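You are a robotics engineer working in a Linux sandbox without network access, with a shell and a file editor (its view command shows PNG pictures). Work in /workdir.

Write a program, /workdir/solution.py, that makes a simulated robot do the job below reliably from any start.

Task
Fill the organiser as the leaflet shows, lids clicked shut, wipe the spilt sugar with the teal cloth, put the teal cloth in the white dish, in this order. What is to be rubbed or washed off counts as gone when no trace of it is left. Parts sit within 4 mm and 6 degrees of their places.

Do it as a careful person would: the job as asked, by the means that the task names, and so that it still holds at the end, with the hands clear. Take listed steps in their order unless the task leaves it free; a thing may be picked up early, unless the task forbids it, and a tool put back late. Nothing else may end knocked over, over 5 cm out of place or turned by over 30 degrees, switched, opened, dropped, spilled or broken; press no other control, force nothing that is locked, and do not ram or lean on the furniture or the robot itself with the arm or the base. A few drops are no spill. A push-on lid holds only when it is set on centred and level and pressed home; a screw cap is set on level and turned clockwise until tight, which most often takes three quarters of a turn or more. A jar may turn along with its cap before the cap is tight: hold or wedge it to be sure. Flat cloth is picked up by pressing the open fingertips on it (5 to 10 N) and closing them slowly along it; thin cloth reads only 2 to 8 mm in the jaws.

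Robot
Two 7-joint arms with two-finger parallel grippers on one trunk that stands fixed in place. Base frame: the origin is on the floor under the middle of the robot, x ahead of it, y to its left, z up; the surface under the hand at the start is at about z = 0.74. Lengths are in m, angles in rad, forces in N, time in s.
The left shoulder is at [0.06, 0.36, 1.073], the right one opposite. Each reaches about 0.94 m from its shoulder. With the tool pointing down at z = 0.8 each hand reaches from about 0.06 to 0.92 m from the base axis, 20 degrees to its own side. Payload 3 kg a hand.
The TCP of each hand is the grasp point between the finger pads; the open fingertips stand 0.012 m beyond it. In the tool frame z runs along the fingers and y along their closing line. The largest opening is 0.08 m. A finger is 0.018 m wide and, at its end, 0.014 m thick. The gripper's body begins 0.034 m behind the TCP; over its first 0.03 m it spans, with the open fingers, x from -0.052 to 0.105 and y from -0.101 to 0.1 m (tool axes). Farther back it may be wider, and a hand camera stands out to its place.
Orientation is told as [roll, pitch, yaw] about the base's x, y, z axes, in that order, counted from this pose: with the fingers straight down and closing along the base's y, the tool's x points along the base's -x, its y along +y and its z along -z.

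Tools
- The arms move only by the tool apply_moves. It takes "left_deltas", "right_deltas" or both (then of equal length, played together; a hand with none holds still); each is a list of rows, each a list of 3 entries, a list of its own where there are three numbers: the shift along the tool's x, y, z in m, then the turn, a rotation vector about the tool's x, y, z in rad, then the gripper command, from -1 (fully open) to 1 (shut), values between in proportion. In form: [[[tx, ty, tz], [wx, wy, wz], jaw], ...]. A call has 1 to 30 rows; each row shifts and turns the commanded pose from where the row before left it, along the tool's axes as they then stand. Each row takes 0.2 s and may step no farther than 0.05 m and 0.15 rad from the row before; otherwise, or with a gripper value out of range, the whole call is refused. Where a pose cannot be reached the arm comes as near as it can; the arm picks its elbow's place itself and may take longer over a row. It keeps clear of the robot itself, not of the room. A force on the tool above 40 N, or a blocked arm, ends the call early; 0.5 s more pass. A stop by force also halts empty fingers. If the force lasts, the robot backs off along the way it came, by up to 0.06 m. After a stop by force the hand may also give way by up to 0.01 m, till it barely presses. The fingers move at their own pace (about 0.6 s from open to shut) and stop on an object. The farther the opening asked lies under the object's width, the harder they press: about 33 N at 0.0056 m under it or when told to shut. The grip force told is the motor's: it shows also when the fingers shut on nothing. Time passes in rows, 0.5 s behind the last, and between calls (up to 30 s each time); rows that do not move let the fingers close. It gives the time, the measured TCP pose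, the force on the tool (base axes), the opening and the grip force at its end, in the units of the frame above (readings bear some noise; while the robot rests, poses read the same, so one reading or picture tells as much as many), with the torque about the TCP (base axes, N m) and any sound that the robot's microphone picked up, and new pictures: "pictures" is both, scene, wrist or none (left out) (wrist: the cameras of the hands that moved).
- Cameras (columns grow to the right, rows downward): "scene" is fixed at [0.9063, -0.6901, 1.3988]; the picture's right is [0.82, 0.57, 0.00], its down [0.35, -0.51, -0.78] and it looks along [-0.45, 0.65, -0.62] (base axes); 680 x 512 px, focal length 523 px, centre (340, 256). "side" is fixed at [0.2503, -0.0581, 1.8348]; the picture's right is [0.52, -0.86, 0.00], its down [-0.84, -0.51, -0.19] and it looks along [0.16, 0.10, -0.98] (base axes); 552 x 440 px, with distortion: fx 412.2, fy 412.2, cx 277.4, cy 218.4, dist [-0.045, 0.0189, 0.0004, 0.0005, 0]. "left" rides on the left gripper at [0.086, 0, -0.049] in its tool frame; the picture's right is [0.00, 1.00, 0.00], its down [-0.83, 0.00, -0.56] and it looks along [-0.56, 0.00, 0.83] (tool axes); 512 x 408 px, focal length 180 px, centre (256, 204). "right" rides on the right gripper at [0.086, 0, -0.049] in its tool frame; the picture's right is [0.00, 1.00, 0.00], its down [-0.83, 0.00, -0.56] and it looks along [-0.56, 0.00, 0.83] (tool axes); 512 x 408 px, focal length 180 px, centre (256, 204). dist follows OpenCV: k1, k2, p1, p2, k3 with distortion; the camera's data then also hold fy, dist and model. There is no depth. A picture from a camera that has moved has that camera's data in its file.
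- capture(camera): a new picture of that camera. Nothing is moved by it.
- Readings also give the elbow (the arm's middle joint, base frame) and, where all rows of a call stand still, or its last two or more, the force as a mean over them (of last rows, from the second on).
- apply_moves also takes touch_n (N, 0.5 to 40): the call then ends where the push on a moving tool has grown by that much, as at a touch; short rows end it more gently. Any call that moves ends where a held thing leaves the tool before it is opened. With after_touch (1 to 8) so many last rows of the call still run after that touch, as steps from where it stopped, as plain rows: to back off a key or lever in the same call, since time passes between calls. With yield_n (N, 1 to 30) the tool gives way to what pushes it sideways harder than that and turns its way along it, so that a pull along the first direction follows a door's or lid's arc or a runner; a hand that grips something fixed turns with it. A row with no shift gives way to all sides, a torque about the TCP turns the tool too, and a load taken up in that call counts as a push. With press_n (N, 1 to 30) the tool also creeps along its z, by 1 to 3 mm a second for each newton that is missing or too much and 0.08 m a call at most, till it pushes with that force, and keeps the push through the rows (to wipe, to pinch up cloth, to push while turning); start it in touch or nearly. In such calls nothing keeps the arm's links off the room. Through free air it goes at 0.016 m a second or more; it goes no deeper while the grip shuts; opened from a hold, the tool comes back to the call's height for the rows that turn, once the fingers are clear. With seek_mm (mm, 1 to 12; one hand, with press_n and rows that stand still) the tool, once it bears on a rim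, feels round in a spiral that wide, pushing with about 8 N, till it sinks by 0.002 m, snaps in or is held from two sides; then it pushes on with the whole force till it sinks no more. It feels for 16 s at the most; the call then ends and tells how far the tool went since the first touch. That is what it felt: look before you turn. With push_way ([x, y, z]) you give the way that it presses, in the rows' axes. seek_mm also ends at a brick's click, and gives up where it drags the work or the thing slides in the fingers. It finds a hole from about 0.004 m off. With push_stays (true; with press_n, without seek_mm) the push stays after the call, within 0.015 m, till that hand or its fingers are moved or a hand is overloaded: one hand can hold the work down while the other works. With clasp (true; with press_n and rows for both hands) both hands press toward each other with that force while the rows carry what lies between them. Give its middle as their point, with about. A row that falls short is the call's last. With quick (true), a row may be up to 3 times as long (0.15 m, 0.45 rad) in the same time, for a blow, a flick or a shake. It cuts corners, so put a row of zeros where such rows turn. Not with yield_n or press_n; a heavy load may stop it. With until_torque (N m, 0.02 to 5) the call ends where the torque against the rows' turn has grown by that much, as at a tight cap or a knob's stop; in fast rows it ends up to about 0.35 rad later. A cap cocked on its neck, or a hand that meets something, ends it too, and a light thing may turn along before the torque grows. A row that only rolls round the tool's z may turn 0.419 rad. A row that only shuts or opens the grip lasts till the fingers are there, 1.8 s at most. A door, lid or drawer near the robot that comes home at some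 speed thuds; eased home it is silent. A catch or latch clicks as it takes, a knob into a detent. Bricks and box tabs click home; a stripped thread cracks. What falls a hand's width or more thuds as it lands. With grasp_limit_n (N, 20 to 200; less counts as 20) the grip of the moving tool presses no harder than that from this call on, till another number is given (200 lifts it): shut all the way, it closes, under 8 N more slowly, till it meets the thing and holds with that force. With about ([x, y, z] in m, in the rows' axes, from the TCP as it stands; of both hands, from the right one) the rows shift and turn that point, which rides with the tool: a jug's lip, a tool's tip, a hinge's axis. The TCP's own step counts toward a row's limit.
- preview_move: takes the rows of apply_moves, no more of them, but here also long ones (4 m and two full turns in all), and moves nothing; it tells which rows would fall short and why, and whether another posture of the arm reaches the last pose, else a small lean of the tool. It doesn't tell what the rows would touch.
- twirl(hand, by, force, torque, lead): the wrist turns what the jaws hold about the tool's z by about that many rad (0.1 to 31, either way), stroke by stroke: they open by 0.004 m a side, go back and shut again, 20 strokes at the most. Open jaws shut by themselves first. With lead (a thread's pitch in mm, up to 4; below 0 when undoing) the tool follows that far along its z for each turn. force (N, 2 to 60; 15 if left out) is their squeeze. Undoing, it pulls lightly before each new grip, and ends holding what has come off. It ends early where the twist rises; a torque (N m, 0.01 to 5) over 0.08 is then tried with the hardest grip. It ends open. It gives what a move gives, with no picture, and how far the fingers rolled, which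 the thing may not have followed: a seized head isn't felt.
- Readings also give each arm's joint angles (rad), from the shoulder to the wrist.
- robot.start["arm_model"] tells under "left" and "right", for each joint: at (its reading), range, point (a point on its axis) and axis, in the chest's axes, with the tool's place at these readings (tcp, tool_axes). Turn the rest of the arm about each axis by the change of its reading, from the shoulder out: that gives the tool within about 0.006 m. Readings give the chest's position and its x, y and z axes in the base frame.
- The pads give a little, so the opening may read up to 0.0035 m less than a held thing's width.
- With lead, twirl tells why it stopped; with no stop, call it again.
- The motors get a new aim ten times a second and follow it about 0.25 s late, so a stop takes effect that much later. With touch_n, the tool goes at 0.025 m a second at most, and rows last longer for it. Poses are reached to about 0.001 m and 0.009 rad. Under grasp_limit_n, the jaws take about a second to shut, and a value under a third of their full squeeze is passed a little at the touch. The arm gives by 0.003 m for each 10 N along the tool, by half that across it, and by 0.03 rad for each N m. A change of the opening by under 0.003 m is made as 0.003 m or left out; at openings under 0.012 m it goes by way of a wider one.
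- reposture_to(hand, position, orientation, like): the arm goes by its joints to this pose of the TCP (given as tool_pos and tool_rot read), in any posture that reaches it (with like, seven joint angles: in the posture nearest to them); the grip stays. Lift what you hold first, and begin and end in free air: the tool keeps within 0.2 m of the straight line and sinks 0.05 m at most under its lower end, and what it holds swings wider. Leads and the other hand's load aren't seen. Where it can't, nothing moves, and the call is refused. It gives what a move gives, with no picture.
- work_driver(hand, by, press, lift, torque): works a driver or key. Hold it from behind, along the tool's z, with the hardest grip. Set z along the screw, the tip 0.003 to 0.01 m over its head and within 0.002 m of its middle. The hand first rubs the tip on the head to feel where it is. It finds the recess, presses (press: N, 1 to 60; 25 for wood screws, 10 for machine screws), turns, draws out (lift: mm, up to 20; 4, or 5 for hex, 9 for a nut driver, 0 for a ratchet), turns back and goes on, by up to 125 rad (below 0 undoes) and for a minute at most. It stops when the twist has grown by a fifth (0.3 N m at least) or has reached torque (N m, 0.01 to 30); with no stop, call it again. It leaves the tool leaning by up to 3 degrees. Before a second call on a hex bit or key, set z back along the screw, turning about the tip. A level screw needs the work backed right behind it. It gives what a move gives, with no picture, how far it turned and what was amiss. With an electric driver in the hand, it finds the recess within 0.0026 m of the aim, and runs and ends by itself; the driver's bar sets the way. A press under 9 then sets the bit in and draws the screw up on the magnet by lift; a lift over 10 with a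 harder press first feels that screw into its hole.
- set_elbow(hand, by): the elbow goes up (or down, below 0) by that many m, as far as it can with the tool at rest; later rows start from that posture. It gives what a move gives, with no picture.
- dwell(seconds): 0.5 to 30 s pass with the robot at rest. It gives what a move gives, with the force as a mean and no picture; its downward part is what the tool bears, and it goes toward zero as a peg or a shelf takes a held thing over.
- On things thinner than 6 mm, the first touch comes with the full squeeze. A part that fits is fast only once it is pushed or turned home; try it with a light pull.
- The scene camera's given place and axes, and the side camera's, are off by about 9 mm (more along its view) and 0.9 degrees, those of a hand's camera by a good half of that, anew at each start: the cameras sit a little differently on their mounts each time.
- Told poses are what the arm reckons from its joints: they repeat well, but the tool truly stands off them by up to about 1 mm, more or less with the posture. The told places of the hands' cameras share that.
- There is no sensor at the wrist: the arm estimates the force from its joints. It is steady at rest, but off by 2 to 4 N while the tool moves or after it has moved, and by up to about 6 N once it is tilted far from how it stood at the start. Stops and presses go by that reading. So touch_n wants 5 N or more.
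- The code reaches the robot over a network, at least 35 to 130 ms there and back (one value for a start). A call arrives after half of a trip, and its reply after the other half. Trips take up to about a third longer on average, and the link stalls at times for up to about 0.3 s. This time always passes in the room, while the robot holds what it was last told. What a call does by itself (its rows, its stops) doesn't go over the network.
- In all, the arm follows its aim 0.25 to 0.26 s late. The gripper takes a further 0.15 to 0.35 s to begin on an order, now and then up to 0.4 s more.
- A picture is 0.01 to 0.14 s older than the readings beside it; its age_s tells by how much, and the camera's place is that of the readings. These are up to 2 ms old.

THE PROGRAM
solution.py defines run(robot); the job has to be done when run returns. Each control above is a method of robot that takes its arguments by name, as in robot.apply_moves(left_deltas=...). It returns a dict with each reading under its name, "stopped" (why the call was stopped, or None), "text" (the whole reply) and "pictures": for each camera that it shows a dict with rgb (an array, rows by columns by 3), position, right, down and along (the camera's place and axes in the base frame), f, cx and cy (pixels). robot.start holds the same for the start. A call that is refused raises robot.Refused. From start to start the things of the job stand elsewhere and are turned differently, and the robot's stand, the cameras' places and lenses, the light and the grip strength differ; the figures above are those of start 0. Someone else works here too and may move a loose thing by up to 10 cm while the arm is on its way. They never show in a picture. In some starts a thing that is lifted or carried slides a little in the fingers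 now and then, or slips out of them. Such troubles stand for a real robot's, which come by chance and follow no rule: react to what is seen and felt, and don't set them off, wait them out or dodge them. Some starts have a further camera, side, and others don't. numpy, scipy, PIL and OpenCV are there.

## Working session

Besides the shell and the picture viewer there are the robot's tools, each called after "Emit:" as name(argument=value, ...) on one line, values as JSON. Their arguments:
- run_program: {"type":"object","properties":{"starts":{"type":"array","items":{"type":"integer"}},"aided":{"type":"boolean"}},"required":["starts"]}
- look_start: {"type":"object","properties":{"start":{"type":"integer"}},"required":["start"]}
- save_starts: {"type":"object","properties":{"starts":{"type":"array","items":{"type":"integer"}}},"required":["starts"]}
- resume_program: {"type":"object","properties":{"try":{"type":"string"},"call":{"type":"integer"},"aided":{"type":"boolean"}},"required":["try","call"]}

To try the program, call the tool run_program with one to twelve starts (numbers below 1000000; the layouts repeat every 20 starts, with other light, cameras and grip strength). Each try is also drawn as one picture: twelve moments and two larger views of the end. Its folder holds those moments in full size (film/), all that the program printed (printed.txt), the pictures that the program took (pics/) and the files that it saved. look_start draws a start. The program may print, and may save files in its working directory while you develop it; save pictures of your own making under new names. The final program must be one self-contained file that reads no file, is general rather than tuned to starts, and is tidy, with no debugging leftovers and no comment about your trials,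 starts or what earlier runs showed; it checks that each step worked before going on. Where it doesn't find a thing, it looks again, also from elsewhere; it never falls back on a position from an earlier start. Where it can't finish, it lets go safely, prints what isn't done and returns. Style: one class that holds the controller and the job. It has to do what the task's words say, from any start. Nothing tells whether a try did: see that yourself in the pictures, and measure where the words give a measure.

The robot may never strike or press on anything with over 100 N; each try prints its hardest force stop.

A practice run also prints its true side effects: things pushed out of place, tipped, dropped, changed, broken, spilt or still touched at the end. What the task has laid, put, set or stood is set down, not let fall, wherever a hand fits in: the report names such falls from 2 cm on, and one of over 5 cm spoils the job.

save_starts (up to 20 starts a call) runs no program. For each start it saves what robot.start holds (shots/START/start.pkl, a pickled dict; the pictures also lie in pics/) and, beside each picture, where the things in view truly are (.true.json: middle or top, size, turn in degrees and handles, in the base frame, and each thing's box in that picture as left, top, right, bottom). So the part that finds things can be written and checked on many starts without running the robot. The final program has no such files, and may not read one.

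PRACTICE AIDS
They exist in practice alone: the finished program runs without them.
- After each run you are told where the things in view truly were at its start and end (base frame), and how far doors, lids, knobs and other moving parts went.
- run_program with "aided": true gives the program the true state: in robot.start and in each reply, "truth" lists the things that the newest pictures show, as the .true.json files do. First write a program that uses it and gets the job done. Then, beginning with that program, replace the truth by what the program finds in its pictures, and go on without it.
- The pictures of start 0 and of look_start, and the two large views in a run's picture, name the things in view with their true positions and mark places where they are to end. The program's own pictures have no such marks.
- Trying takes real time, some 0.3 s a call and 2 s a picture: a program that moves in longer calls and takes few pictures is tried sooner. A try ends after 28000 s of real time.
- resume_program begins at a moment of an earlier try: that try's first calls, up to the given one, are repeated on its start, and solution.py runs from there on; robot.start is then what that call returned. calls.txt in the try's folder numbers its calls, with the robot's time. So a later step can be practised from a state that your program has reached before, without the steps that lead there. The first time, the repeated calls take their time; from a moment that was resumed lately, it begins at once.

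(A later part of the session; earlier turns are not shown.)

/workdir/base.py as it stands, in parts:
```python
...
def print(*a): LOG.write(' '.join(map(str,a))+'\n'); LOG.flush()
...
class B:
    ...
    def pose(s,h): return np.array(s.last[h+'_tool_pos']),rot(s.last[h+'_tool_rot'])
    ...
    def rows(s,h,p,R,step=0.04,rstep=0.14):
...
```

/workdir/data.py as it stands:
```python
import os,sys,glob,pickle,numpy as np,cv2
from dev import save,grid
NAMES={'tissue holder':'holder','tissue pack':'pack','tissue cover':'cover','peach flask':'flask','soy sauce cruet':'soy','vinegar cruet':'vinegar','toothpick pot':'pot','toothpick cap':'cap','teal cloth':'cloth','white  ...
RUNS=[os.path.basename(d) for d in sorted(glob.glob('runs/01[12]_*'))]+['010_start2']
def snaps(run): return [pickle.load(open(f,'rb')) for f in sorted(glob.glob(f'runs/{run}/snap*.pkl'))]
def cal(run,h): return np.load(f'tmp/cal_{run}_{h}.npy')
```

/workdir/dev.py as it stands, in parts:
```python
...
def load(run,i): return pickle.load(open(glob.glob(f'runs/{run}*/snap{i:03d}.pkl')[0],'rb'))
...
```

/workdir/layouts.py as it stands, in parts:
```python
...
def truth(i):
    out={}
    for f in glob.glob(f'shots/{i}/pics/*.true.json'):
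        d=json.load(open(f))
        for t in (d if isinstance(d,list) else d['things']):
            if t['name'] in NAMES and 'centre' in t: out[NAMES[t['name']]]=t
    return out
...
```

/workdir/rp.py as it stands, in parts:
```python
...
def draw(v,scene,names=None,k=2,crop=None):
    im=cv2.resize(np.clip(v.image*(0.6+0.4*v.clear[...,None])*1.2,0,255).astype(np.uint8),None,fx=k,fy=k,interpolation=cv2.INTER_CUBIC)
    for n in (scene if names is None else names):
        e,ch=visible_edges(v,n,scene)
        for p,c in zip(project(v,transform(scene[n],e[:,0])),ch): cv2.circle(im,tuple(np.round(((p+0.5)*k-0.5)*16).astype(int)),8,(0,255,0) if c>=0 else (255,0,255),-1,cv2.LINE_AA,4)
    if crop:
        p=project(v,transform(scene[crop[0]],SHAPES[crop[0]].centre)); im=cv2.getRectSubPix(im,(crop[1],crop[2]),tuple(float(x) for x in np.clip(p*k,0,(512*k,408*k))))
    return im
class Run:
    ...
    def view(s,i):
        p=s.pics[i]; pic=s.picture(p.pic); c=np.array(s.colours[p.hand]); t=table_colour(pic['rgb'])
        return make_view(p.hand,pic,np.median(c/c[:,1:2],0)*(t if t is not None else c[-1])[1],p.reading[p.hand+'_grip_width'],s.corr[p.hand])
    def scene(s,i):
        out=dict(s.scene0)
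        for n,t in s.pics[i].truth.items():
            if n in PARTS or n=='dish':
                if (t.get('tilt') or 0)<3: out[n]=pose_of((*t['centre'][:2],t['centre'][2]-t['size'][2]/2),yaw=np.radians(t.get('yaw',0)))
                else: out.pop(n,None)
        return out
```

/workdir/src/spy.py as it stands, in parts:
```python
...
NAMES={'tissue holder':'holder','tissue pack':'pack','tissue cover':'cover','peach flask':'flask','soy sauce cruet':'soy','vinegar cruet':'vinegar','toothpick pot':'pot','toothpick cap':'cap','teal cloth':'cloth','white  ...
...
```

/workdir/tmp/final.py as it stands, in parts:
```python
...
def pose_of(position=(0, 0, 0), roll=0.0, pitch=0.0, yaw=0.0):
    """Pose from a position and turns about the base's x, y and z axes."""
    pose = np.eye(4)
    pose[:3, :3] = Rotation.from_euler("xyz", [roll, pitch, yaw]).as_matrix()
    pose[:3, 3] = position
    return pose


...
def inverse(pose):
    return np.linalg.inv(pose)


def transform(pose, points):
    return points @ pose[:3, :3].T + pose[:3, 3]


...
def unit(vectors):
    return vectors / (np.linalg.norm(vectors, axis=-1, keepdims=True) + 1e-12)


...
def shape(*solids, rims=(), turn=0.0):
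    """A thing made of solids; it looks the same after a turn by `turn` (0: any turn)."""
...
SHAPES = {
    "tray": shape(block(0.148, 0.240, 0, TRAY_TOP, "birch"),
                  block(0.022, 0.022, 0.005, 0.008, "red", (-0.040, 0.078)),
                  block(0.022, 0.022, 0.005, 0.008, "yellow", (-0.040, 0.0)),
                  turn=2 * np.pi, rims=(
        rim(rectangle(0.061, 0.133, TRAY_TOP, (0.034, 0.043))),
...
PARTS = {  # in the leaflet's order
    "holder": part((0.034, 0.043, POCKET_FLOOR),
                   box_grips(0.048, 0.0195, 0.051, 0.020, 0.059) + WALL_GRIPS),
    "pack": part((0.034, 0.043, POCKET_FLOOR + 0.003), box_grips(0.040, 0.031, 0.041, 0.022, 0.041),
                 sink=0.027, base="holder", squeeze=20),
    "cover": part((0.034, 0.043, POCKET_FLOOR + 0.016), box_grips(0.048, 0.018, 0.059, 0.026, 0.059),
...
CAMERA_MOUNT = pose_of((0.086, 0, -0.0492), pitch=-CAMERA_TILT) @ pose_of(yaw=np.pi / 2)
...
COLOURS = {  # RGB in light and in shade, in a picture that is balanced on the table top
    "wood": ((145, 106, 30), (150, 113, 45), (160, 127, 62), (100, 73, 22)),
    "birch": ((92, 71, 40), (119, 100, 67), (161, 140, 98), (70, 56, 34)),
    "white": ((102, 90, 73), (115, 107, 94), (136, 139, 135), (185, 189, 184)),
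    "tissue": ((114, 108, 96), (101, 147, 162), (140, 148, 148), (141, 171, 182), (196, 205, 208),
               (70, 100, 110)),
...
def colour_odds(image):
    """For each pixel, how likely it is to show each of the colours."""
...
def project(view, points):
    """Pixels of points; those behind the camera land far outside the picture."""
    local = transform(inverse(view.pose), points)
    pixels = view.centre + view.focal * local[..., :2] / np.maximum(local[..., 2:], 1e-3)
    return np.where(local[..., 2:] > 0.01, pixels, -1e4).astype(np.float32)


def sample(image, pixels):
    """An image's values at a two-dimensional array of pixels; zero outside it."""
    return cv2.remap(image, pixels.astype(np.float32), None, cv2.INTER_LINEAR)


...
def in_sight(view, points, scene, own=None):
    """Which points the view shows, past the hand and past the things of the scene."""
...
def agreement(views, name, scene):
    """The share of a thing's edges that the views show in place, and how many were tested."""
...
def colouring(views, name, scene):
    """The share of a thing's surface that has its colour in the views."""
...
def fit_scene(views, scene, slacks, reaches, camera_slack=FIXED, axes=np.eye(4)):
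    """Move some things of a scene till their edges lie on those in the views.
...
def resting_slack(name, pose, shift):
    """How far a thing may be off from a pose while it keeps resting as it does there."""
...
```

```bash
cd /workdir && cat runs/023_start2/printed.txt | tail -5; ls runs/023_start2; tail -22 runs/023_start2/log.txt | cut -c1-170; tail -3 runs/023_start2/calls.txt | cut -c1-200; echo; grep -n -A60 "fit_part cap" runs/023_start13/log.txt | cut -c1-260 | awk 'NR<14 || NR>44'; echo; grep -A12 "recognise soy True" runs/023_start14/log.txt | tail -14 | cut -c1-200
```

```text
calls.txt
film
film.png
log.txt
pics
printed.txt
rec.pkl
solution.py
  #21 pic 8 left
  #22  left=12 t 56.5 [575.0 -104.8 914.2] [0.4 28.7 -80.7] F [-1.3 -1.9 -0.3] w 0.08 q3 0.25  
  #23 pic 9 left
  #24  left=12 t 59.7 [525.6 -40.0 906.2] [-0.3 0.1 -40.7] F [-1.3 -1.0 0.2] w 0.08 q3 0.29  
  #25 pic 10 left
  #26  left=12 t 63.0 [593.1 -79.0 954.1] [0.2 28.6 -0.6] F [0.2 -2.4 -0.6] w 0.08 q3 0.23  
  #27 pic 11 left
  #28  left=12 t 66.2 [533.9 -116.0 928.6] [-0.2 5.9 45.4] F [-0.7 -1.9 -0.8] w 0.08 q3 0.07  
  #29 pic 12 left
 < calibrate  True [3.9 0.5 -7.0][-0.1 -0.3 0.1]err[-0.5 -0.3][-0.0] cpu 0.9
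 > calibrate right list8
  #30  left=30 t 73.3 [351.9 532.8 1095.9] [-0.3 0.3 3.1] F [0.5 -1.2 -0.5] w 0.08 q3 -0.57  
  #31  left=5 t 75.0 [339.1 579.1 1101.9] [0.2 0.1 0.2] F [0.2 -0.6 -0.7] w 0.08 q3 -0.65  
  #32 reposture_to hand=left position=3 orientation=3 like=7 t 77.0 [340.2 580.1 1099.2] [0.2 0.1 -0.1] F [-0.4 -0.9 -0.7] w 0.08 q3 -0.06  
  #33  right=30 t 83.8 [537.6 -23.4 946.7] [0.2 5.9 -56.8] F [1.1 0.8 0.3] w 0.08 q3 0.32  
  #34 pic 13 right
  #35  right=12 t 87.1 [595.6 -81.1 914.8] [-0.2 28.6 -11.4] F [1.8 -0.7 0.6] w 0.08 q3 0.38  
  #36 pic 14 right
  #37  right=12 t 90.3 [516.9 -104.9 905.7] [-0.2 -0.1 29.3] F [1.1 -0.6 0.6] w 0.08 q3 0.46  
  #38 pic 15 right
  #39  right=12 t 93.6 [577.1 -54.0 954.3] [0.2 28.7 69.5] F [0.2 0.5 0.3] w 0.08 q3 0.46  
  #40 pic 16 right
38 90.5 s capture
39 93.6 s apply_moves
40 93.7 s capture

322:> fit_part cap
323-  #170 preview right hand would fall short: row 1, 2, 3 (row 1: joint 6 at its end (1 is at the shoulder); short by 0.015 m and 0.157 rad; another posture of the arm reaches the last po
324-  #171 preview right hand would fall short: row 1, 2, 3 (row 1: joint 5, 6 at its end (1 is at the shoulder); short by 0.017 m and 0.209 rad; another posture of the arm reaches the last
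325-  #172 preview right hand would fall short: row 1, 2, 3, 4 (row 1: joint 5, 6 at its end (1 is at the shoulder); short by 0.013 m and 0.279 rad; another posture of the arm reaches the l
326-  #173 preview right hand would fall short: row 1, 2, 3, 4 (row 1: joint 5, 6 at its end (1 is at the shoulder); short by 0.01 m and 0.192 rad; another posture of the arm reaches the la
327-  #174 preview right hand would fall short: row 1, 2, 3, 4 (row 1: joint 5, 6 at its end (1 is at the shoulder); short by 0.015 m and 0.349 rad; another posture of the arm reaches the l
328-  #175 preview right hand would fall short: row 1, 2, 3 (row 1: joint 5, 6, 7 at its end (1 is at the shoulder); short by 0.019 m and 0.244 rad; another posture of the arm reaches the l
329-  #176 preview right hand would fall short: row 1, 2, 3 (row 1: joint 6, 7 at its end (1 is at the shoulder); short by 0.018 m and 0.279 rad; another posture of the arm reaches the last
330-  #177 preview right hand would fall short: row 1, 2, 3, 4 (row 1: joint 5, 6 at its end (1 is at the shoulder); short by 0.017 m and 0.419 rad; another posture of the arm reaches the l
331-  #178 preview right hand would fall short: row 1, 2, 3, 4 (row 1: joint 5, 6 at its end (1 is at the shoulder); short by 0.018 m and 0.489 rad; another posture of the arm reaches the l
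332-  #179 preview right hand would fall short: row 1, 2, 3, 4 (row 1: joint 5, 6 at its end (1 is at the shoulder); short by 0.019 m and 0.524 rad; another posture of the arm reaches the l
333-  #180 preview right hand would fall short: row 1, 2 (row 1: joint 6 at its end (1 is at the shoulder); short by 0.058 m and 0.471 rad; another posture of the arm reaches the last pose)
334-  #181 preview right hand would fall short: row 1, 2, 3, 4 (row 1: joint 5, 6 at its end (1 is at the shoulder); short by 0.018 m and 0.471 rad; another posture of the arm reaches the l
366-< let_go  None  cpu 0.0
367-#210  right=30 t 318.9 [523.5 -323.8 974.8] [-0.1 -20.0 16.3] F [0.0 -0.3 -0.3] w 0.0456 q3 1.03  ['right hand out of reach, approached as far as the arm can: row 16 (row 16: joint 5, 6 at its end (1 is at the shoulder); short by 0.021 m and 0.035 rad)']
368-#211  right=2 t 319.9 [523.7 -323.6 974.9] [-0.1 -20.0 16.3] F [0.0 -0.3 -0.1] w 0.0456 q3 1.03  
369-#212 reposture_to hand=right position=3 orientation=3 like=7 t 325.2 [340.1 -579.6 1099.4] [-0.1 0.0 -0.1] F [1.4 -0.6 -1.9] w 0.0456 q3 -0.71  
370-END ['fit the cap', 'wipe up the sugar', 'put the cloth in the dish'] cpu 26

> fit_part holder
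  #43  right=28 t 108.0 [339.3 -579.8 1100.3] [0.1 0.1 0.2] F [-0.8 1.7 -0.6] w 0.08 q3 0.26  
 < choose list103 plan(('holder', 'left', 6) seat c0.5 5/0>-90/0 [653.8 -32.0 777.5])  cpu 0.1
 > approach plan(('holder', 'left', 6) seat c0.5 5/0>-90/0 [653.8 -32.0 777.5])
  #46  left=26 t 114.9 [693.5 265.5 891.6] [0.0 0.3 5.1] F [-0.5 1.0 0.9] w 0.075 q3 -0.30  
--
  < recognise soy True err[0.4 -0.5 0.0] tilt 90/90 cpu 2.6
 < locate  None  cpu 3.1
 < choose [] None  cpu 0.0
 < choose [] None  cpu 0.0
> let_go
< let_go  None  cpu 0.0
#136  right=28 t 274.3 [340.5 -580.6 1098.1] [0.1 -0.2 0.2] F [-0.6 2.0 -0.4] w 0.0 q3 -0.16  
END ['fit the soy', 'fit the vinegar', 'fit the pot', 'fit the cap', 'wipe up the sugar', 'put the cloth in the dish'] cpu 26
```

```bash
cd /workdir
grep -H -B3 -A1 "left the tool" runs/02[13]*/log.txt | grep -v "pic \|preview" | sed -e 's/runs\/02//; s/\/log.txt//' | cut -c1-175 | grep -v "grasp  True\|set_down\|^--"; python - <<'E'
exec(open('rp.py').read())
for d in sorted(glob.glob('runs/02[13]*')):
    calls=[]
    with open(d+'/rec.pkl','rb') as f:
        while True:
            try: calls.append(pickle.load(f))
            except EOFError: break
    last=None;prev=None;out=[]
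    for n,k,r in calls:
        if 'left_tool_pos' in r: last=r
        if n=='capture':
            h=k['camera']; w=last[h+'_grip_width']
            p=r['pictures'][h]; T=pose_of(p['position']); T[:3,:3]=np.column_stack([p['right'],p['down'],p['along']]); T=T@inverse(CAMERA_MOUNT)
            cur=None
            if last[h+'_grip_force']>10:
                c=[(np.linalg.norm(t['centre']-T[:3,3]),NAMES[t['name']],t) for t in r['truth'] if 'centre' in t and NAMES.get(t['name']) in PARTS]
                if c:
                    dd,name,t=min(c,key=lambda e:e[0]); cur=(name,transform(inverse(T),np.array(t['centre']))*1000,t.get('tilt'),w)
            if cur and prev and cur[0]==prev[0] and (np.abs(cur[1]-prev[1]).max()>1.6 or abs((cur[2] or 0)-(prev[2] or 0))>1.5): out.append('%s d%s tilt %s>%s'%(cur[0],np.round(cur[1]-prev[1],1),prev[2],cur[2]))
            prev=cur
    print(d[5:],*out,sep=' | ')
E
```

```text
1_start32-  fit grasp cover ev 0.46 moved [0.2 0.4 0.0] err[-0.2 0.8 -0.2][0.3]
1_start32:  #86  left=18 t 183.9 [656.0 67.1 849.5] [0.2 1.0 -90.1] F [0.9 0.5 1.2] w 0.0329 q3 -0.31 STOP ['stopped in row 18 (left hand): the held thing left the tool; the c
1_start32-  #87 dwell seconds=1.5 t 186.0 [656.0 67.5 849.1] [0.2 0.9 -90.1] F [0.6 0.4 2.6] w 0.0 q3 -0.31  
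3_start14-  fit grasp soy ev 0.22 moved [0.1 0.4 0.0] err[-0.6 0.2 0.0]
3_start14:  #128  right=20 t 248.6 [731.2 -190.2 858.5] [0.3 -9.1 119.9] F [-0.9 -0.6 -0.8] w 0.0 q3 0.55 STOP ['stopped in row 4 (right hand): the held thing left the tool; t
3_start14-  #129 dwell seconds=1.5 t 250.7 [731.3 -189.7 858.2] [0.2 -9.1 120.0] F [-0.7 -0.3 -1.1] w 0.0 q3 0.55  
3_start15-  fit grasp holder ev 0.44 moved [-0.3 -0.0 0.0] err[0.1 -0.3 -0.3][-0.3]
3_start15:  #54  left=12 t 125.1 [799.8 227.6 808.4] [-0.1 0.2 -93.0] F [0.6 2.8 0.8] w 0.0406 q3 -0.24 STOP ['stopped in row 4 (left hand): the held thing left the tool; the 
3_start15-  #55 dwell seconds=1.5 t 127.2 [799.7 227.6 808.1] [-0.2 0.2 -93.1] F [0.2 3.4 0.2] w 0.0 q3 -0.24  
3_start16-  fit grasp vinegar ev 0.33 moved [-0.1 0.1 0.0] err[0.1 -0.1 0.0]
3_start16:  #141  left=15 t 253.8 [418.7 -115.0 839.6] [0.0 0.0 -89.8] F [1.8 -0.1 -0.6] w 0.0 q3 -0.04 STOP ['stopped in row 5 (left hand): the held thing left the tool; the 
3_start16-  #142 dwell seconds=1.5 t 255.8 [416.4 -116.3 840.5] [0.0 0.0 -90.0] F [0.3 0.1 -0.3] w 0.0 q3 -0.03  
3_start8-  #232  touch_n=7 right=19 t 449.7 [379.3 291.3 759.7] [0.3 0.1 3.8] F [-0.2 -1.7 1.8] w 0.0801 q3 0.05 STOP 
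3_start8-  MOVED cloth [0.379, 0.292, 0.745] [0.379, 0.292, 0.752] None
3_start8:  #233  grasp_limit_n=200 press_n=8 right=15 t 455.1 [379.8 292.4 759.6] [0.6 -0.1 3.7] F [0.8 -0.4 0.9] w 0.0201 q3 0.04 STOP ['stopped in row 9 (right hand): the he
3_start8-  MOVED cloth [0.379, 0.292, 0.752] [0.379, 0.291, 0.816] None
021_start1 | vinegar d[-0.  36.6 -0.5] tilt 0>0 | flask d[-81.1 -26.3 -24.6] tilt 0>0 | flask d[64.  16.4 19.8] tilt 0>0 | flask d[27.7 60.3  8.5] tilt 0>0
021_start10 | vinegar d[28.8 15.7  9.7] tilt 0>0 | vinegar d[ 5.  34.1  2.2] tilt 0>0 | flask d[64.7  5.  19.4] tilt 0>0 | soy d[ 117.4 -217.3   -5.6] tilt 0>0 | soy d[217.6 -47.3 110. ] tilt 0>0
021_start23 | vinegar d[31.5 12.8  9.1] tilt 0>0 | vinegar d[ 9.6 33.4  4.4] tilt 0>0 | flask d[65.7  7.9 21.3] tilt 0>0 | soy d[  31.9 -240.4   10.3] tilt 0>0 | soy d[ 196.9 -120.6   61. ] tilt 0>0
021_start24 | vinegar d[ 0.8 36.6  0.2] tilt 0>0 | flask d[-81.5 -27.6 -25. ] tilt 0>0 | flask d[63.9 16.5 18.4] tilt 0>0 | flask d[25.5 62.7  9.6] tilt 0>0
021_start32 | cover d[ 4.2 11.7 65.9] tilt 0>82 | cover d[-21.1  20.1  -3.7] tilt 82>86 | cover d[-27.3  -0.4  -7.1] tilt 86>90 | cover d[ -1.3   0.1 -10.2] tilt 180>180 | cover d[ -0.9   0.5 -10.1] tilt 180>179
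021_start6 | holder d[0.6 1.9 0.1] tilt 0>0
023_start11 | vinegar d[ 3.4  0.1 -1.4] tilt 0>9 | vinegar d[-0.6 35.4 -1. ] tilt 0>0 | flask d[-78.3 -24.5 -24. ] tilt 0>0 | flask d[65.1 15.  18.5] tilt 0>0 | flask d[25.  63.8  8.7] tilt 0>0
023_start13
023_start14 | flask d[-18.7  71.   -6.5] tilt 0>0 | flask d[-64.1  29.2 -20.3] tilt 0>0
023_start15 | holder d[-42.1  25.8 159.7] tilt 0>0 | holder d[-87.9  10.  -28. ] tilt 0>0 | holder d[ 33.5 -15.8  10.5] tilt 0>0 | vinegar d[25.1 19.8  8.1] tilt 0>0 | vinegar d[-2.2 34.4 -0.8] tilt 0>0 | vinegar d[19.7 28.9  5. ] tilt 0>0 | soy d[ 134.5 -200.2   43.6] tilt 0>0 | soy d[231.9 -14.3  69.8] tilt 0>0
023_start16 | vinegar d[-57.3  15.2 130.1] tilt 0>90 | vinegar d[-13.    1.9  -4.5] tilt 90>90 | vinegar d[-13.  -11.1  -3.1] tilt 90>90 | vinegar d[ 0.4 -0.3 -0.5] tilt 90>0 | vinegar d[26.9 14.5  8.2] tilt 0>0 | vinegar d[ 6.  33.8  1.1] tilt 0>0 | flask d[65.9 12.3 19.7] tilt 0>0 | soy d[  82.2 -229.2   25. ] tilt 0>0 | soy d[219.2 -73.8  69.1] tilt 0>0
023_start17 | holder d[-0.4 -1.8  0. ] tilt 0>0 | pack d[-2.3 -0.9  2. ] tilt 0>2 | pot d[-1.9  0.   4. ] tilt 0>1 | vinegar d[27.6 19.2  8.9] tilt 0>0 | vinegar d[ 3.5 36.9  1.9] tilt 0>0 | flask d[63.6 24.3 20.8] tilt 0>0 | soy d[ 141.3 -197.5   46.5] tilt 0>0 | soy d[232.8  -7.9  70.5] tilt 0>0
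023_start19 | pot d[ 1.7 -0.7  0.5] tilt 0>1 | vinegar d[30.9 15.2 10.2] tilt 0>0 | vinegar d[ 7.3 34.7  1.8] tilt 0>0 | cover d[ 2.1 41.5  1.2] tilt 0>0 | soy d[  76.4 -226.4   23.7] tilt 0>0 | soy d[221.1 -79.   67.5] tilt 0>0
023_start2
023_start5 | vinegar d[-29.4  22.5  -8.4] tilt 0>0 | vinegar d[59.6 36.2 18. ] tilt 0>0 | vinegar d[26.6 27.8  8.7] tilt 0>0 | soy d[ 112.6 -210.    38.3] tilt 0>0 | soy d[228.3 -39.4  67.8] tilt 0>0 | cap d[-92.9 -31.8 114.1] tilt 0>0 | cap d[-158.5   51.6  -49.9] tilt 0>0 | cap d[-10.9 -37.7  -3.6] tilt 0>0 | soy d[180.3  20.9 116. ] tilt 0>0 | soy d[ 49.2 100.6  91.8] tilt 0>0 | cap d[-46.9 206.5 -42.1] tilt 0>0 | cap d[-3.4 -1.   3.7] tilt 0>0 | cap d[  47.8 -206.5   38.4] tilt 0>0 | cap d[248.  176.2 -36.1] tilt 0>0 | cap d[-107.9   -6.8  -34.4] tilt 0>0 | cap d[-62.6 -96.4 -18. ] tilt 0>0 | soy d[159.5 101.5  89.1] tilt 0>0 | soy d[24.7 43.9 53.2] tilt 0>0 | cap d[-75.4 311.5 -52.1] tilt 0>0 | cap d[-2.8 -0.5  3.7] tilt 0>0 | cap d[  32.2 -110.4   26.6] tilt 0>0 | cap d[247.8  68.5 -35.5] tilt 0>0 | cap d[-107.6   -6.6  -33.5] tilt 0>0 | cap d[-62.7 -97.1 -18.4] tilt 0>0 | cap d[320.1  71.5 -53.3] tilt 0>0
023_start7 | vinegar d[-1.7 34.1 -0.2] tilt 0>0 | flask d[-81.4 -35.7 -26.5] tilt 0>0
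023_start8 | soy d[-0.5  0.5 -0.9] tilt 0>2 | vinegar d[ 1.8 -0.5 -0.9] tilt 0>7 | vinegar d[-4.8 35.8 -2.8] tilt 0>0 | flask d[-78.  -36.7 -23.9] tilt 0>0 | flask d[60.7 25.6 19.3] tilt 0>0 | flask d[18.7 65.   5.2] tilt 0>0
023_start9 | vinegar d[-1.8 32.9 -1. ] tilt 0>0 | flask d[-76.2 -30.6 -24.1] tilt 0>0 | flask d[ 2.  21.   0.6] tilt 0>0 | flask d[81.2 64.4 25. ] tilt 0>0
```

```bash
cd /workdir && grep -B16 -A3 "MOVED dish" runs/023_start5/log.txt | cut -c1-200; grep -B8 -A2 "MOVED pot" runs/023_start19/log.txt | cut -c1-200;  grep -B3 -A6 "left the tool" runs/023_start8/log.txt | cut -c1-300
```

```text
  < choose list22 plan(('cloth', 'left', 3)  c0.1 5/0>0/0 [546.1 2.9 755.0])  cpu 0.0
  #216  left=11 t 399.6 [530.7 340.3 894.5] [0.2 0.0 5.1] F [-1.9 -0.9 0.7] w 0.0796 q3 0.17  
  #217 pic 67 left
  #218  left=3 t 401.0 [530.3 340.7 824.8] [-0.2 0.0 5.1] F [0.0 -0.8 1.4] w 0.0796 q3 0.14  
  #219 pic 68 left
  #220  touch_n=7 left=19 t 406.4 [530.9 341.0 759.9] [-0.2 -0.1 4.7] F [-3.1 0.2 4.2] w 0.0796 q3 0.09 STOP 
  MOVED cloth [0.528, 0.342, 0.745] [0.531, 0.339, 0.75] None
  #221  grasp_limit_n=200 press_n=8 left=15 t 412.8 [531.8 340.9 759.1] [-0.1 0.0 5.1] F [-2.1 0.3 7.8] w 0.013 q3 0.08  
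  MOVED cloth [0.531, 0.339, 0.75] [0.53, 0.339, 0.812] None
  #222  left=5 t 414.4 [530.4 340.9 826.0] [-0.1 0.2 5.0] F [-1.3 -1.4 -1.0] w 0.013 q3 0.14  
 < take_cloth  True  cpu 0.9
 < choose list19 plan(('cloth', 'left', 3)  c0.1 0/0>0/0 [546.1 2.9 755.0])  cpu 0.0
 > rub list8
  #225  left=15 t 418.3 [525.5 105.7 804.6] [-0.1 -0.2 -0.2] F [-2.0 -1.0 1.6] w 0.013 q3 0.19  
  #226  touch_n=7 left=17 t 422.8 [526.4 105.7 760.7] [-0.1 -0.1 0.0] F [-0.5 -0.2 4.0] w 0.0126 q3 0.15 STOP 
  #227  press_n=6 left=30 t 429.4 [551.2 103.8 759.9] [0.0 0.0 0.2] F [-2.6 -1.4 7.2] w 0.0126 q3 0.13  
  MOVED dish [0.669, -0.199, 0.748] [0.679, -0.208, 0.748] 0
  #228  press_n=6 left=30 t 436.0 [565.9 102.9 760.4] [0.2 0.1 -0.1] F [-1.9 -2.6 4.3] w 0.0126 q3 0.12  
  #229  left=5 t 437.6 [565.3 104.5 838.6] [0.3 0.1 0.0] F [-1.8 -0.9 0.8] w 0.013 q3 0.16  
 < rub  True  cpu 0.1
> fit_part pot
 < choose list405 plan(('pot', 'left', 9) seat c1.1 -190/27>-150/27 [530.5 -102.6 789.8])  cpu 0.0
 > approach plan(('pot', 'left', 9) seat c1.1 -190/27>-150/27 [530.5 -102.6 789.8])
  #154  left=20 t 291.9 [381.5 -364.1 904.0] [-0.2 26.9 170.0] F [1.7 -1.6 1.5] w 0.0584 q3 0.47  
  #155 pic 48 left
  fit approach pot ev 0.19 moved [-0.2 -0.2 0.0] err[0.6 -0.2 0.5]
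  fit approach pot ev 0.19 moved [-0.2 -0.3 0.0] err[0.6 -0.2 0.5]
   fit missing_from pot ev 0.19 moved [-0.0 -0.0 0.0] err[0.6 -0.2 0.5]
  MOVED pot [0.38, -0.364, 0.77] [0.379, -0.301, 0.771] 0
  #156  left=3 t 293.4 [380.3 -364.5 826.8] [0.3 26.7 169.9] F [0.8 -1.5 0.5] w 0.0584 q3 0.42  
  #157 pic 49 left
  #231 pic 70 right
  #232  touch_n=7 right=19 t 449.7 [379.3 291.3 759.7] [0.3 0.1 3.8] F [-0.2 -1.7 1.8] w 0.0801 q3 0.05 STOP 
  MOVED cloth [0.379, 0.292, 0.745] [0.379, 0.292, 0.752] None
  #233  grasp_limit_n=200 press_n=8 right=15 t 455.1 [379.8 292.4 759.6] [0.6 -0.1 3.7] F [0.8 -0.4 0.9] w 0.0201 q3 0.04 STOP ['stopped in row 9 (right hand): the held thing left the tool; the commanded pose is now the measured one']
  MOVED cloth [0.379, 0.292, 0.752] [0.379, 0.291, 0.816] None
  #234  right=5 t 457.1 [379.5 292.0 828.3] [0.4 -0.1 3.9] F [2.2 -0.5 -1.2] w 0.0111 q3 0.05  
 < take_cloth  True  cpu 0.9
 < choose list22 plan(('cloth', 'right', 3)  c0.2 0/0>0/0 [393.6 -49.3 755.0])  cpu 0.0
 > rub list4
  #237  right=15 t 460.9 [373.2 55.8 805.4] [0.0 0.0 0.2] F [-0.6 0.1 0.0] w 0.0111 q3 0.02  
```

```bash
cd /workdir && cat > tmp/e1.py <<'E'
exec(open('rp.py').read())
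import collections,re
res=collections.defaultdict(list); pix=collections.defaultdict(list)
for d in sorted(glob.glob('runs/02[013]*'))[int(sys.argv[1])::2]:
    if d.endswith('023_start2'): continue
    R=Run(d[5:])
    for i in range(0,len(R.pics)):
        p=R.pics[i]
        if p.reading[p.hand+'_grip_force']>10 or i%2: continue
        v=R.view(i); sc=R.scene(i); sc.pop('cloth',None)
        for n in list(PARTS)+['dish']:
            if n not in sc: continue
            P=sc[n]; dist=np.linalg.norm(P[:3,3]-v.pose[:3,3])
            pts=transform(P,SHAPES[n].points[::20]); others={o:q for o,q in sc.items() if o!=n}
            if dist>0.5 or in_sight(v,pts,others).mean()<0.8: continue
            s2=fit_scene([v],sc,{n:resting_slack(n,P,0.001)},(3,2))[0]
            res[n].append((agreement([v],n,s2)[0],colouring([v],n,s2),dist,d[5:],i))
            for piece in SHAPES[n].solids:
                if piece.colour:
                    q=transform(s2[n],piece.points[:150]); f=(piece.normals[:150]@s2[n][:3,:3].T*unit(v.pose[:3,3]-q)).sum(1)
                    q=q[(f>0.35)&in_sight(v,q,s2,own=n)]
                    if len(q): pix[n,piece.colour].append((d[5:],sample(v.image,project(v,q)[None])[0]))
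pickle.dump((dict(res),dict(pix)),open(f'tmp/e1_{sys.argv[1]}.pkl','wb'))
E
time (python tmp/e1.py 0 & python tmp/e1.py 1; wait); python - <<'E'
import pickle,numpy as np
A=[pickle.load(open(f'/workdir/tmp/e1_{i}.pkl','rb'))[0] for i in (0,1)]
for n in A[0]:
    r=A[0][n]+A[1][n]; a=np.array([x[:3] for x in r]); e=a[:,0]*a[:,1]
    f=lambda x:' '.join('%.2f'%v for v in np.percentile(x,[1,10,50,90]))
    print('%-8s n=%d agr %s | col %s | ev %s'%(n,len(r),f(a[:,0]),f(a[:,1]),f(e)),[r[i][3:] for i in e.argsort()[:3]])
E
```

```text
soy      n=122 agr 0.41 0.45 0.55 0.65 | col 0.55 0.58 0.65 0.72 | ev 0.24 0.27 0.36 0.45 [('023_start15', 16), ('023_start16', 0), ('021_start24', 0)]
vinegar  n=117 agr 0.40 0.42 0.52 0.61 | col 0.49 0.57 0.69 0.77 | ev 0.21 0.28 0.36 0.45 [('023_start14', 10), ('021_start23', 0), ('023_start7', 38)]
pot      n=123 agr 0.34 0.42 0.47 0.53 | col 0.27 0.32 0.74 0.82 | ev 0.13 0.16 0.33 0.40 [('023_start19', 0), ('023_start11', 0), ('023_start7', 0)]
cap      n=165 agr 0.27 0.44 0.54 0.62 | col 0.27 0.34 0.40 0.45 | ev 0.12 0.16 0.22 0.27 [('023_start13', 52), ('021_start6', 54), ('021_start24', 32)]
dish     n=69 agr 0.41 0.47 0.62 0.78 | col 0.18 0.27 0.47 0.53 | ev 0.08 0.20 0.27 0.38 [('021_start23', 54), ('021_start6', 22), ('023_start17', 72)]
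flask    n=119 agr 0.42 0.47 0.56 0.61 | col 0.34 0.40 0.49 0.57 | ev 0.20 0.21 0.26 0.31 [('023_start11', 76), ('023_start14', 28), ('023_start16', 2)]
holder   n=75 agr 0.41 0.48 0.57 0.64 | col 0.67 0.71 0.78 0.85 | ev 0.31 0.36 0.45 0.54 [('021_start24', 12), ('023_start8', 12), ('021_start24', 18)]
pack     n=119 agr 0.43 0.49 0.61 0.70 | col 0.32 0.40 0.51 0.60 | ev 0.15 0.20 0.29 0.41 [('023_start16', 14), ('023_start5', 8), ('021_start23', 22)]
cover    n=89 agr 0.56 0.61 0.69 0.72 | col 0.49 0.53 0.63 0.76 | ev 0.29 0.35 0.43 0.53 [('021_start1', 6), ('023_start14', 6), ('023_start14', 12)]
real	2m49.960s
user	5m24.373s
sys	0m11.720s
```

```bash
cd /workdir && cat > tmp/e2.py <<'E'
exec(open('rp.py').read())
import collections
A=[pickle.load(open(f'/workdir/tmp/e1_{i}.pkl','rb'))[1] for i in (0,1)]
keys=list(A[0]); rows=[]
runs=sorted({d for a in A for k in a for d,_ in a[k]})
for k in keys:
    by=collections.defaultdict(list)
    for a in A:
        for d,p in a[k]: by[d].append(p)
    row=[]
    for d in runs:
        p=np.vstack(by[d]) if d in by else np.zeros((10,3)); p=p[np.argsort(p.sum(1))]; p=p[np.linspace(0.03*len(p),0.97*len(p),64).astype(int)]
        row.append(np.pad(cv2.resize(np.clip(p*1.3,0,255).astype(np.uint8).reshape(8,8,3),(56,56),interpolation=cv2.INTER_NEAREST),((1,1),(1,1),(0,0)),constant_values=255))
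    rows.append(np.hstack(row))
    p=np.vstack([x for v in by.values() for x in v]); o=colour_odds(p[None].astype(np.float32))[0]; m=o.mean(0)
    print(k,' '.join('%s %.2f'%(list(COLOURS)[i],m[i]) for i in m.argsort()[::-1][:4]),'sum %.2f'%m.sum())
print([r[4:] for r in runs])
cv2.imwrite('tmp/a.png',np.vstack(rows)[...,::-1])
E
python tmp/e2.py
```

```text
('soy', 'dark') dark 0.54 amber 0.13 wood 0.11 birch 0.10 sum 1.00
('soy', 'red') red 0.91 amber 0.07 peach 0.01 dark 0.00 sum 1.00
('vinegar', 'amber') amber 0.79 wood 0.10 peach 0.05 dark 0.02 sum 1.00
('vinegar', 'yellow') yellow 0.78 wood 0.19 birch 0.01 dark 0.00 sum 1.00
('pot', 'green') green 0.86 birch 0.03 tissue 0.03 white 0.02 sum 1.00
('cap', 'white') white 0.47 tissue 0.30 peach 0.13 birch 0.07 sum 1.00
('dish', 'white') white 0.50 tissue 0.40 teal 0.06 peach 0.01 sum 1.00
('flask', 'peach') peach 0.52 birch 0.17 amber 0.11 white 0.09 sum 1.00
('holder', 'black') black 0.89 dark 0.08 birch 0.01 wood 0.01 sum 1.00
('pack', 'tissue') tissue 0.58 white 0.32 peach 0.06 birch 0.02 sum 1.00
('cover', 'black') black 0.75 dark 0.15 birch 0.03 white 0.02 sum 1.00
('flask', 'black') black 0.59 dark 0.27 birch 0.06 white 0.03 sum 1.00
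['start0', 'start1', 'start10', 'start23', 'start24', 'start32', 'start6', 'start11', 'start13', 'start14', 'start15', 'start16', 'start17', 'start19', 'start5', 'start7', 'start8', 'start9']
```

View /workdir/tmp/a.png

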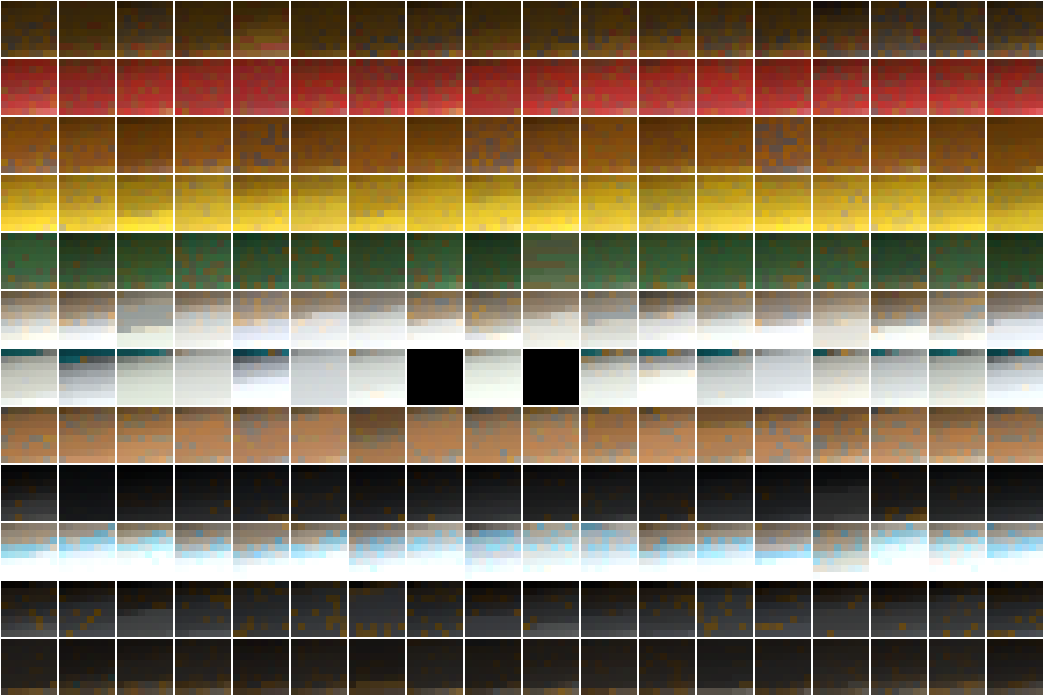

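```bash
cd /workdir && cat > tmp/e3.py <<'E'
exec(open('rp.py').read())
ims=[]
for d,i,n in (('023_start19',48,'pot'),('023_start19',0,'pot'),('023_start11',0,'pot'),('023_start7',0,'pot'),('021_start6',53,'cap'),('021_start6',54,'cap'),('023_start13',52,'cap'),('021_start24',32,'cap')):
    R=Run(d); v=R.view(i); sc=R.scene(i); sc.pop('cloth',None)
    sc=fit_scene([v],sc,{n:resting_slack(n,sc[n],0.001)},(3,2))[0]
    print(d,i,n,agreement([v],n,sc),colouring([v],n,sc))
    ims.append(np.vstack([draw(v,sc,[],k=5,crop=(n,250,250)),draw(v,sc,[n],k=5,crop=(n,250,250))]))
cv2.imwrite('tmp/a.png',np.vstack([np.hstack(ims[:4]),np.hstack(ims[4:])])[...,::-1])
E
python tmp/e3.py
```

```text
023_start19 48 pot (np.float64(0.6164574990256491), 148) 0.37022188781006465
023_start19 0 pot (np.float64(0.4602436530973323), 138) 0.24762895404516408
023_start11 0 pot (np.float64(0.43076109901084775), 138) 0.28902822555168173
023_start7 0 pot (np.float64(0.4816302704929773), 138) 0.26568830228137336
021_start6 53 cap (np.float64(0.27601707206875), 48) 0.44617997076776295
021_start6 54 cap (np.float64(0.23199196134452985), 48) 0.4534719935003317
023_start13 52 cap (np.float64(0.34398095735758155), 50) 0.25939427859714775
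021_start24 32 cap (np.float64(0.47506802043017465), 50) 0.25733764208853244
```

View /workdir/tmp/a.png

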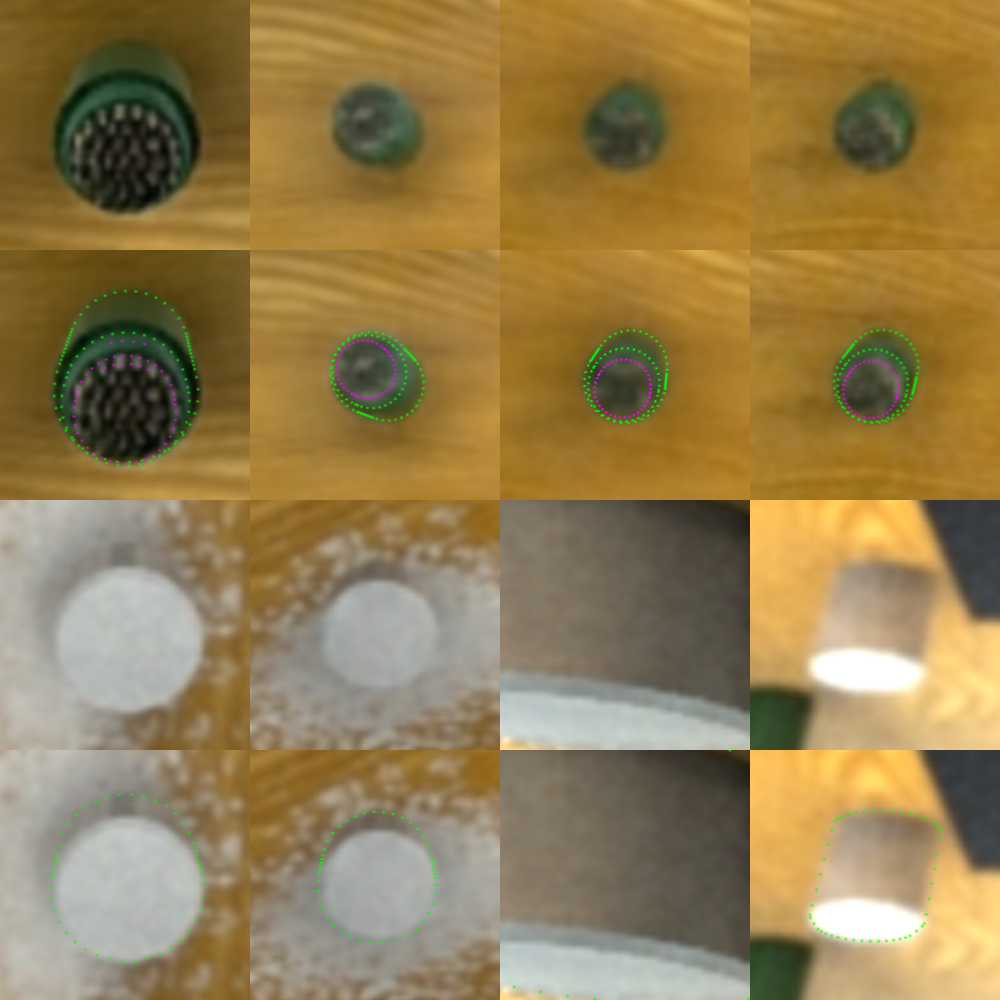

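```bash
cd /workdir && for r in 023_start8 023_start11 023_start9; do grep -B1 "measure_hold.*CHANGED" runs/$r/log.txt | cut -c1-120; done; grep "pic \|MOVED\|locate" runs/021_start32/log.txt | awk '{printf "%s ", $0} END {print ""}' | sed 's/  */ /g' | cut -c400-2000
```

```text
  #55 pic 21 left
  < measure_hold . None err[-0.4 -0.1 -0.4][0.1] HOLD CHANGED[-0.3 -0.2 0.6] cpu 0.1
--
  #71 pic 26 left
  < measure_hold . None err[0.2 -0.6 -1.5][1.0] tilt 1/0 HOLD CHANGED[0.6 -0.1 1.2] cpu 0.1
--
  #87 pic 31 left
  < measure_hold . None err[-0.5 0.3 -0.2][-0.0] HOLD CHANGED[-0.1 -0.1 0.4] cpu 0.1
--
  #111 pic 36 left
  < measure_hold . None err[0.0 0.6 -1.4] HOLD CHANGED[-1.1 0.0 1.1] cpu 0.1
--
  #127 pic 41 left
  < measure_hold . None err[-0.2 -2.1 -1.5] tilt 3/0 HOLD CHANGED[-3.4 0.1 1.4] cpu 0.1
--
  #132 pic 42 left
  < measure_hold . None err[-0.9 0.3 -0.9] tilt 2/2 HOLD CHANGED[1.8 0.3 -1.5] cpu 0.1
--
  #148 pic 47 left
  < measure_hold . None err[-0.2 -2.8 -1.2] tilt 3/0 HOLD CHANGED[-3.8 0.0 1.4] cpu 0.1
--
  #153 pic 48 left
  < measure_hold . None err[-0.1 -0.5 -1.0] tilt 6/7 HOLD CHANGED[4.1 -0.4 -1.2] cpu 0.1
  #71 pic 26 left
  < measure_hold . None err[0.3 -1.0 -3.6][-0.8] tilt 2/0 HOLD CHANGED[0.3 0.0 2.7] cpu 0.1
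--
  #133 pic 41 right
  < measure_hold . None err[0.2 0.2 -0.9] HOLD CHANGED[-1.5 0.3 1.1] cpu 0.1
--
  #151 pic 46 right
  < measure_hold . None err[0.4 1.9 -0.7] tilt 4/0 HOLD CHANGED[-3.4 -0.0 1.0] cpu 0.1
--
  #156 pic 47 right
  < measure_hold . None err[0.2 1.8 -1.3] tilt 7/9 HOLD CHANGED[3.4 0.4 -1.2] cpu 0.1
  #71 pic 26 left
  < measure_hold . None err[-0.9 -1.0 -2.6][-0.3] tilt 1/0 HOLD CHANGED[0.4 -0.1 2.7] cpu 0.1
--
  #150 pic 46 right
  < measure_hold . None err[-0.3 2.3 -0.9] tilt 3/0 HOLD CHANGED[-2.6 -0.4 0.7] cpu 0.1
9 pic 25 left #71 pic 26 left #75 pic 27 left #80 pic 28 left #82 pic 29 left #85 pic 30 left > locate cover MOVED cover [0.659, 0.105, 0.862] [0.659, 0.11, 0.864] 82 #89 pic 31 left MOVED cover [0.66, 0.11, 0.864] [0.654, 0.105, 0.863] 86 #91 pic 32 left MOVED cover [0.654, 0.105, 0.863] [0.651, 0.101, 0.861] 90 #93 pic 33 left < locate None cpu 3.2 #100 pic 34 left > locate cover #102 pic 35 left #104 pic 36 left #106 pic 37 left #108 pic 38 left #110 pic 39 left #112 pic 40 left #114 pic 41 left #117 pic 42 right #119 pic 43 right #121 pic 44 right #123 pic 45 right #127 pic 46 right #129 pic 47 right #131 pic 48 right < locate None cpu 16.6 #137 pic 49 left > locate cover #139 pic 50 left #141 pic 51 left #143 pic 52 left < locate None cpu 3.5 #147 pic 53 left > locate cover #151 pic 54 left #153 pic 55 left #155 pic 56 left < locate None cpu 3.4 #160 pic 57 left #162 pic 58 left MOVED cover [0.651, 0.1, 0.861] [0.448, 0.098, 0.762] 180 #165 pic 59 left #167 pic 60 left #172 pic 61 left #177 pic 62 left #182 pic 63 left MOVED cover [0.653, 0.068, 0.817] [0.658, 0.069, 0.817] 179 MOVED cover [0.657, 0.07, 0.815] [0.657, 0.07, 0.866] 180 MOVED cover [0.657, 0.07, 0.866] [0.338, 0.58, 1.093] 180 
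```

```bash
cd /workdir && cat > tmp/e4.py <<'E'
exec(open('rp.py').read())
ims=[]
R=Run('023_start8')
for i,n in ((46,'vinegar'),(47,'vinegar'),(25,'pack'),(26,'pack')):
    v=R.view(i); sc=R.scene(i); sc.pop('cloth',None)
    m='squeezed pack' if n=='pack' else n
    sc[m]=sc.pop(n)
    print(agreement([v],m,sc),colouring([v],m,sc))
    ims.append(draw(v,sc,[m],k=2,crop=(m,380,480)))
R=Run('021_start32'); row=[]
for i in (31,33,54,55,56,58):
    v=R.view(i); t=R.pics[i].truth['cover']; sc={'cover':pose_of(np.array(t['centre'])-(0,0,0.022))}
    row.append(draw(v,sc,[],k=2 if i!=58 else 1.5,crop=('cover',253,300)))
a=np.hstack(ims); b=np.hstack(row); b=np.pad(b,((0,0),(0,a.shape[1]-b.shape[1]),(0,0)))
cv2.imwrite('tmp/a.png',np.vstack([a,b])[...,::-1])
E
python tmp/e4.py
```

```text
(np.float64(0.3206997411668625), 71) 0.7738051319579795
(np.float64(0.4045094744648762), 70) 0.6225854247067631
(np.float64(0.2679739289720399), 73) 0.4549711863745184
(np.float64(0.21395663448356445), 71) 0.4629109224391367
```

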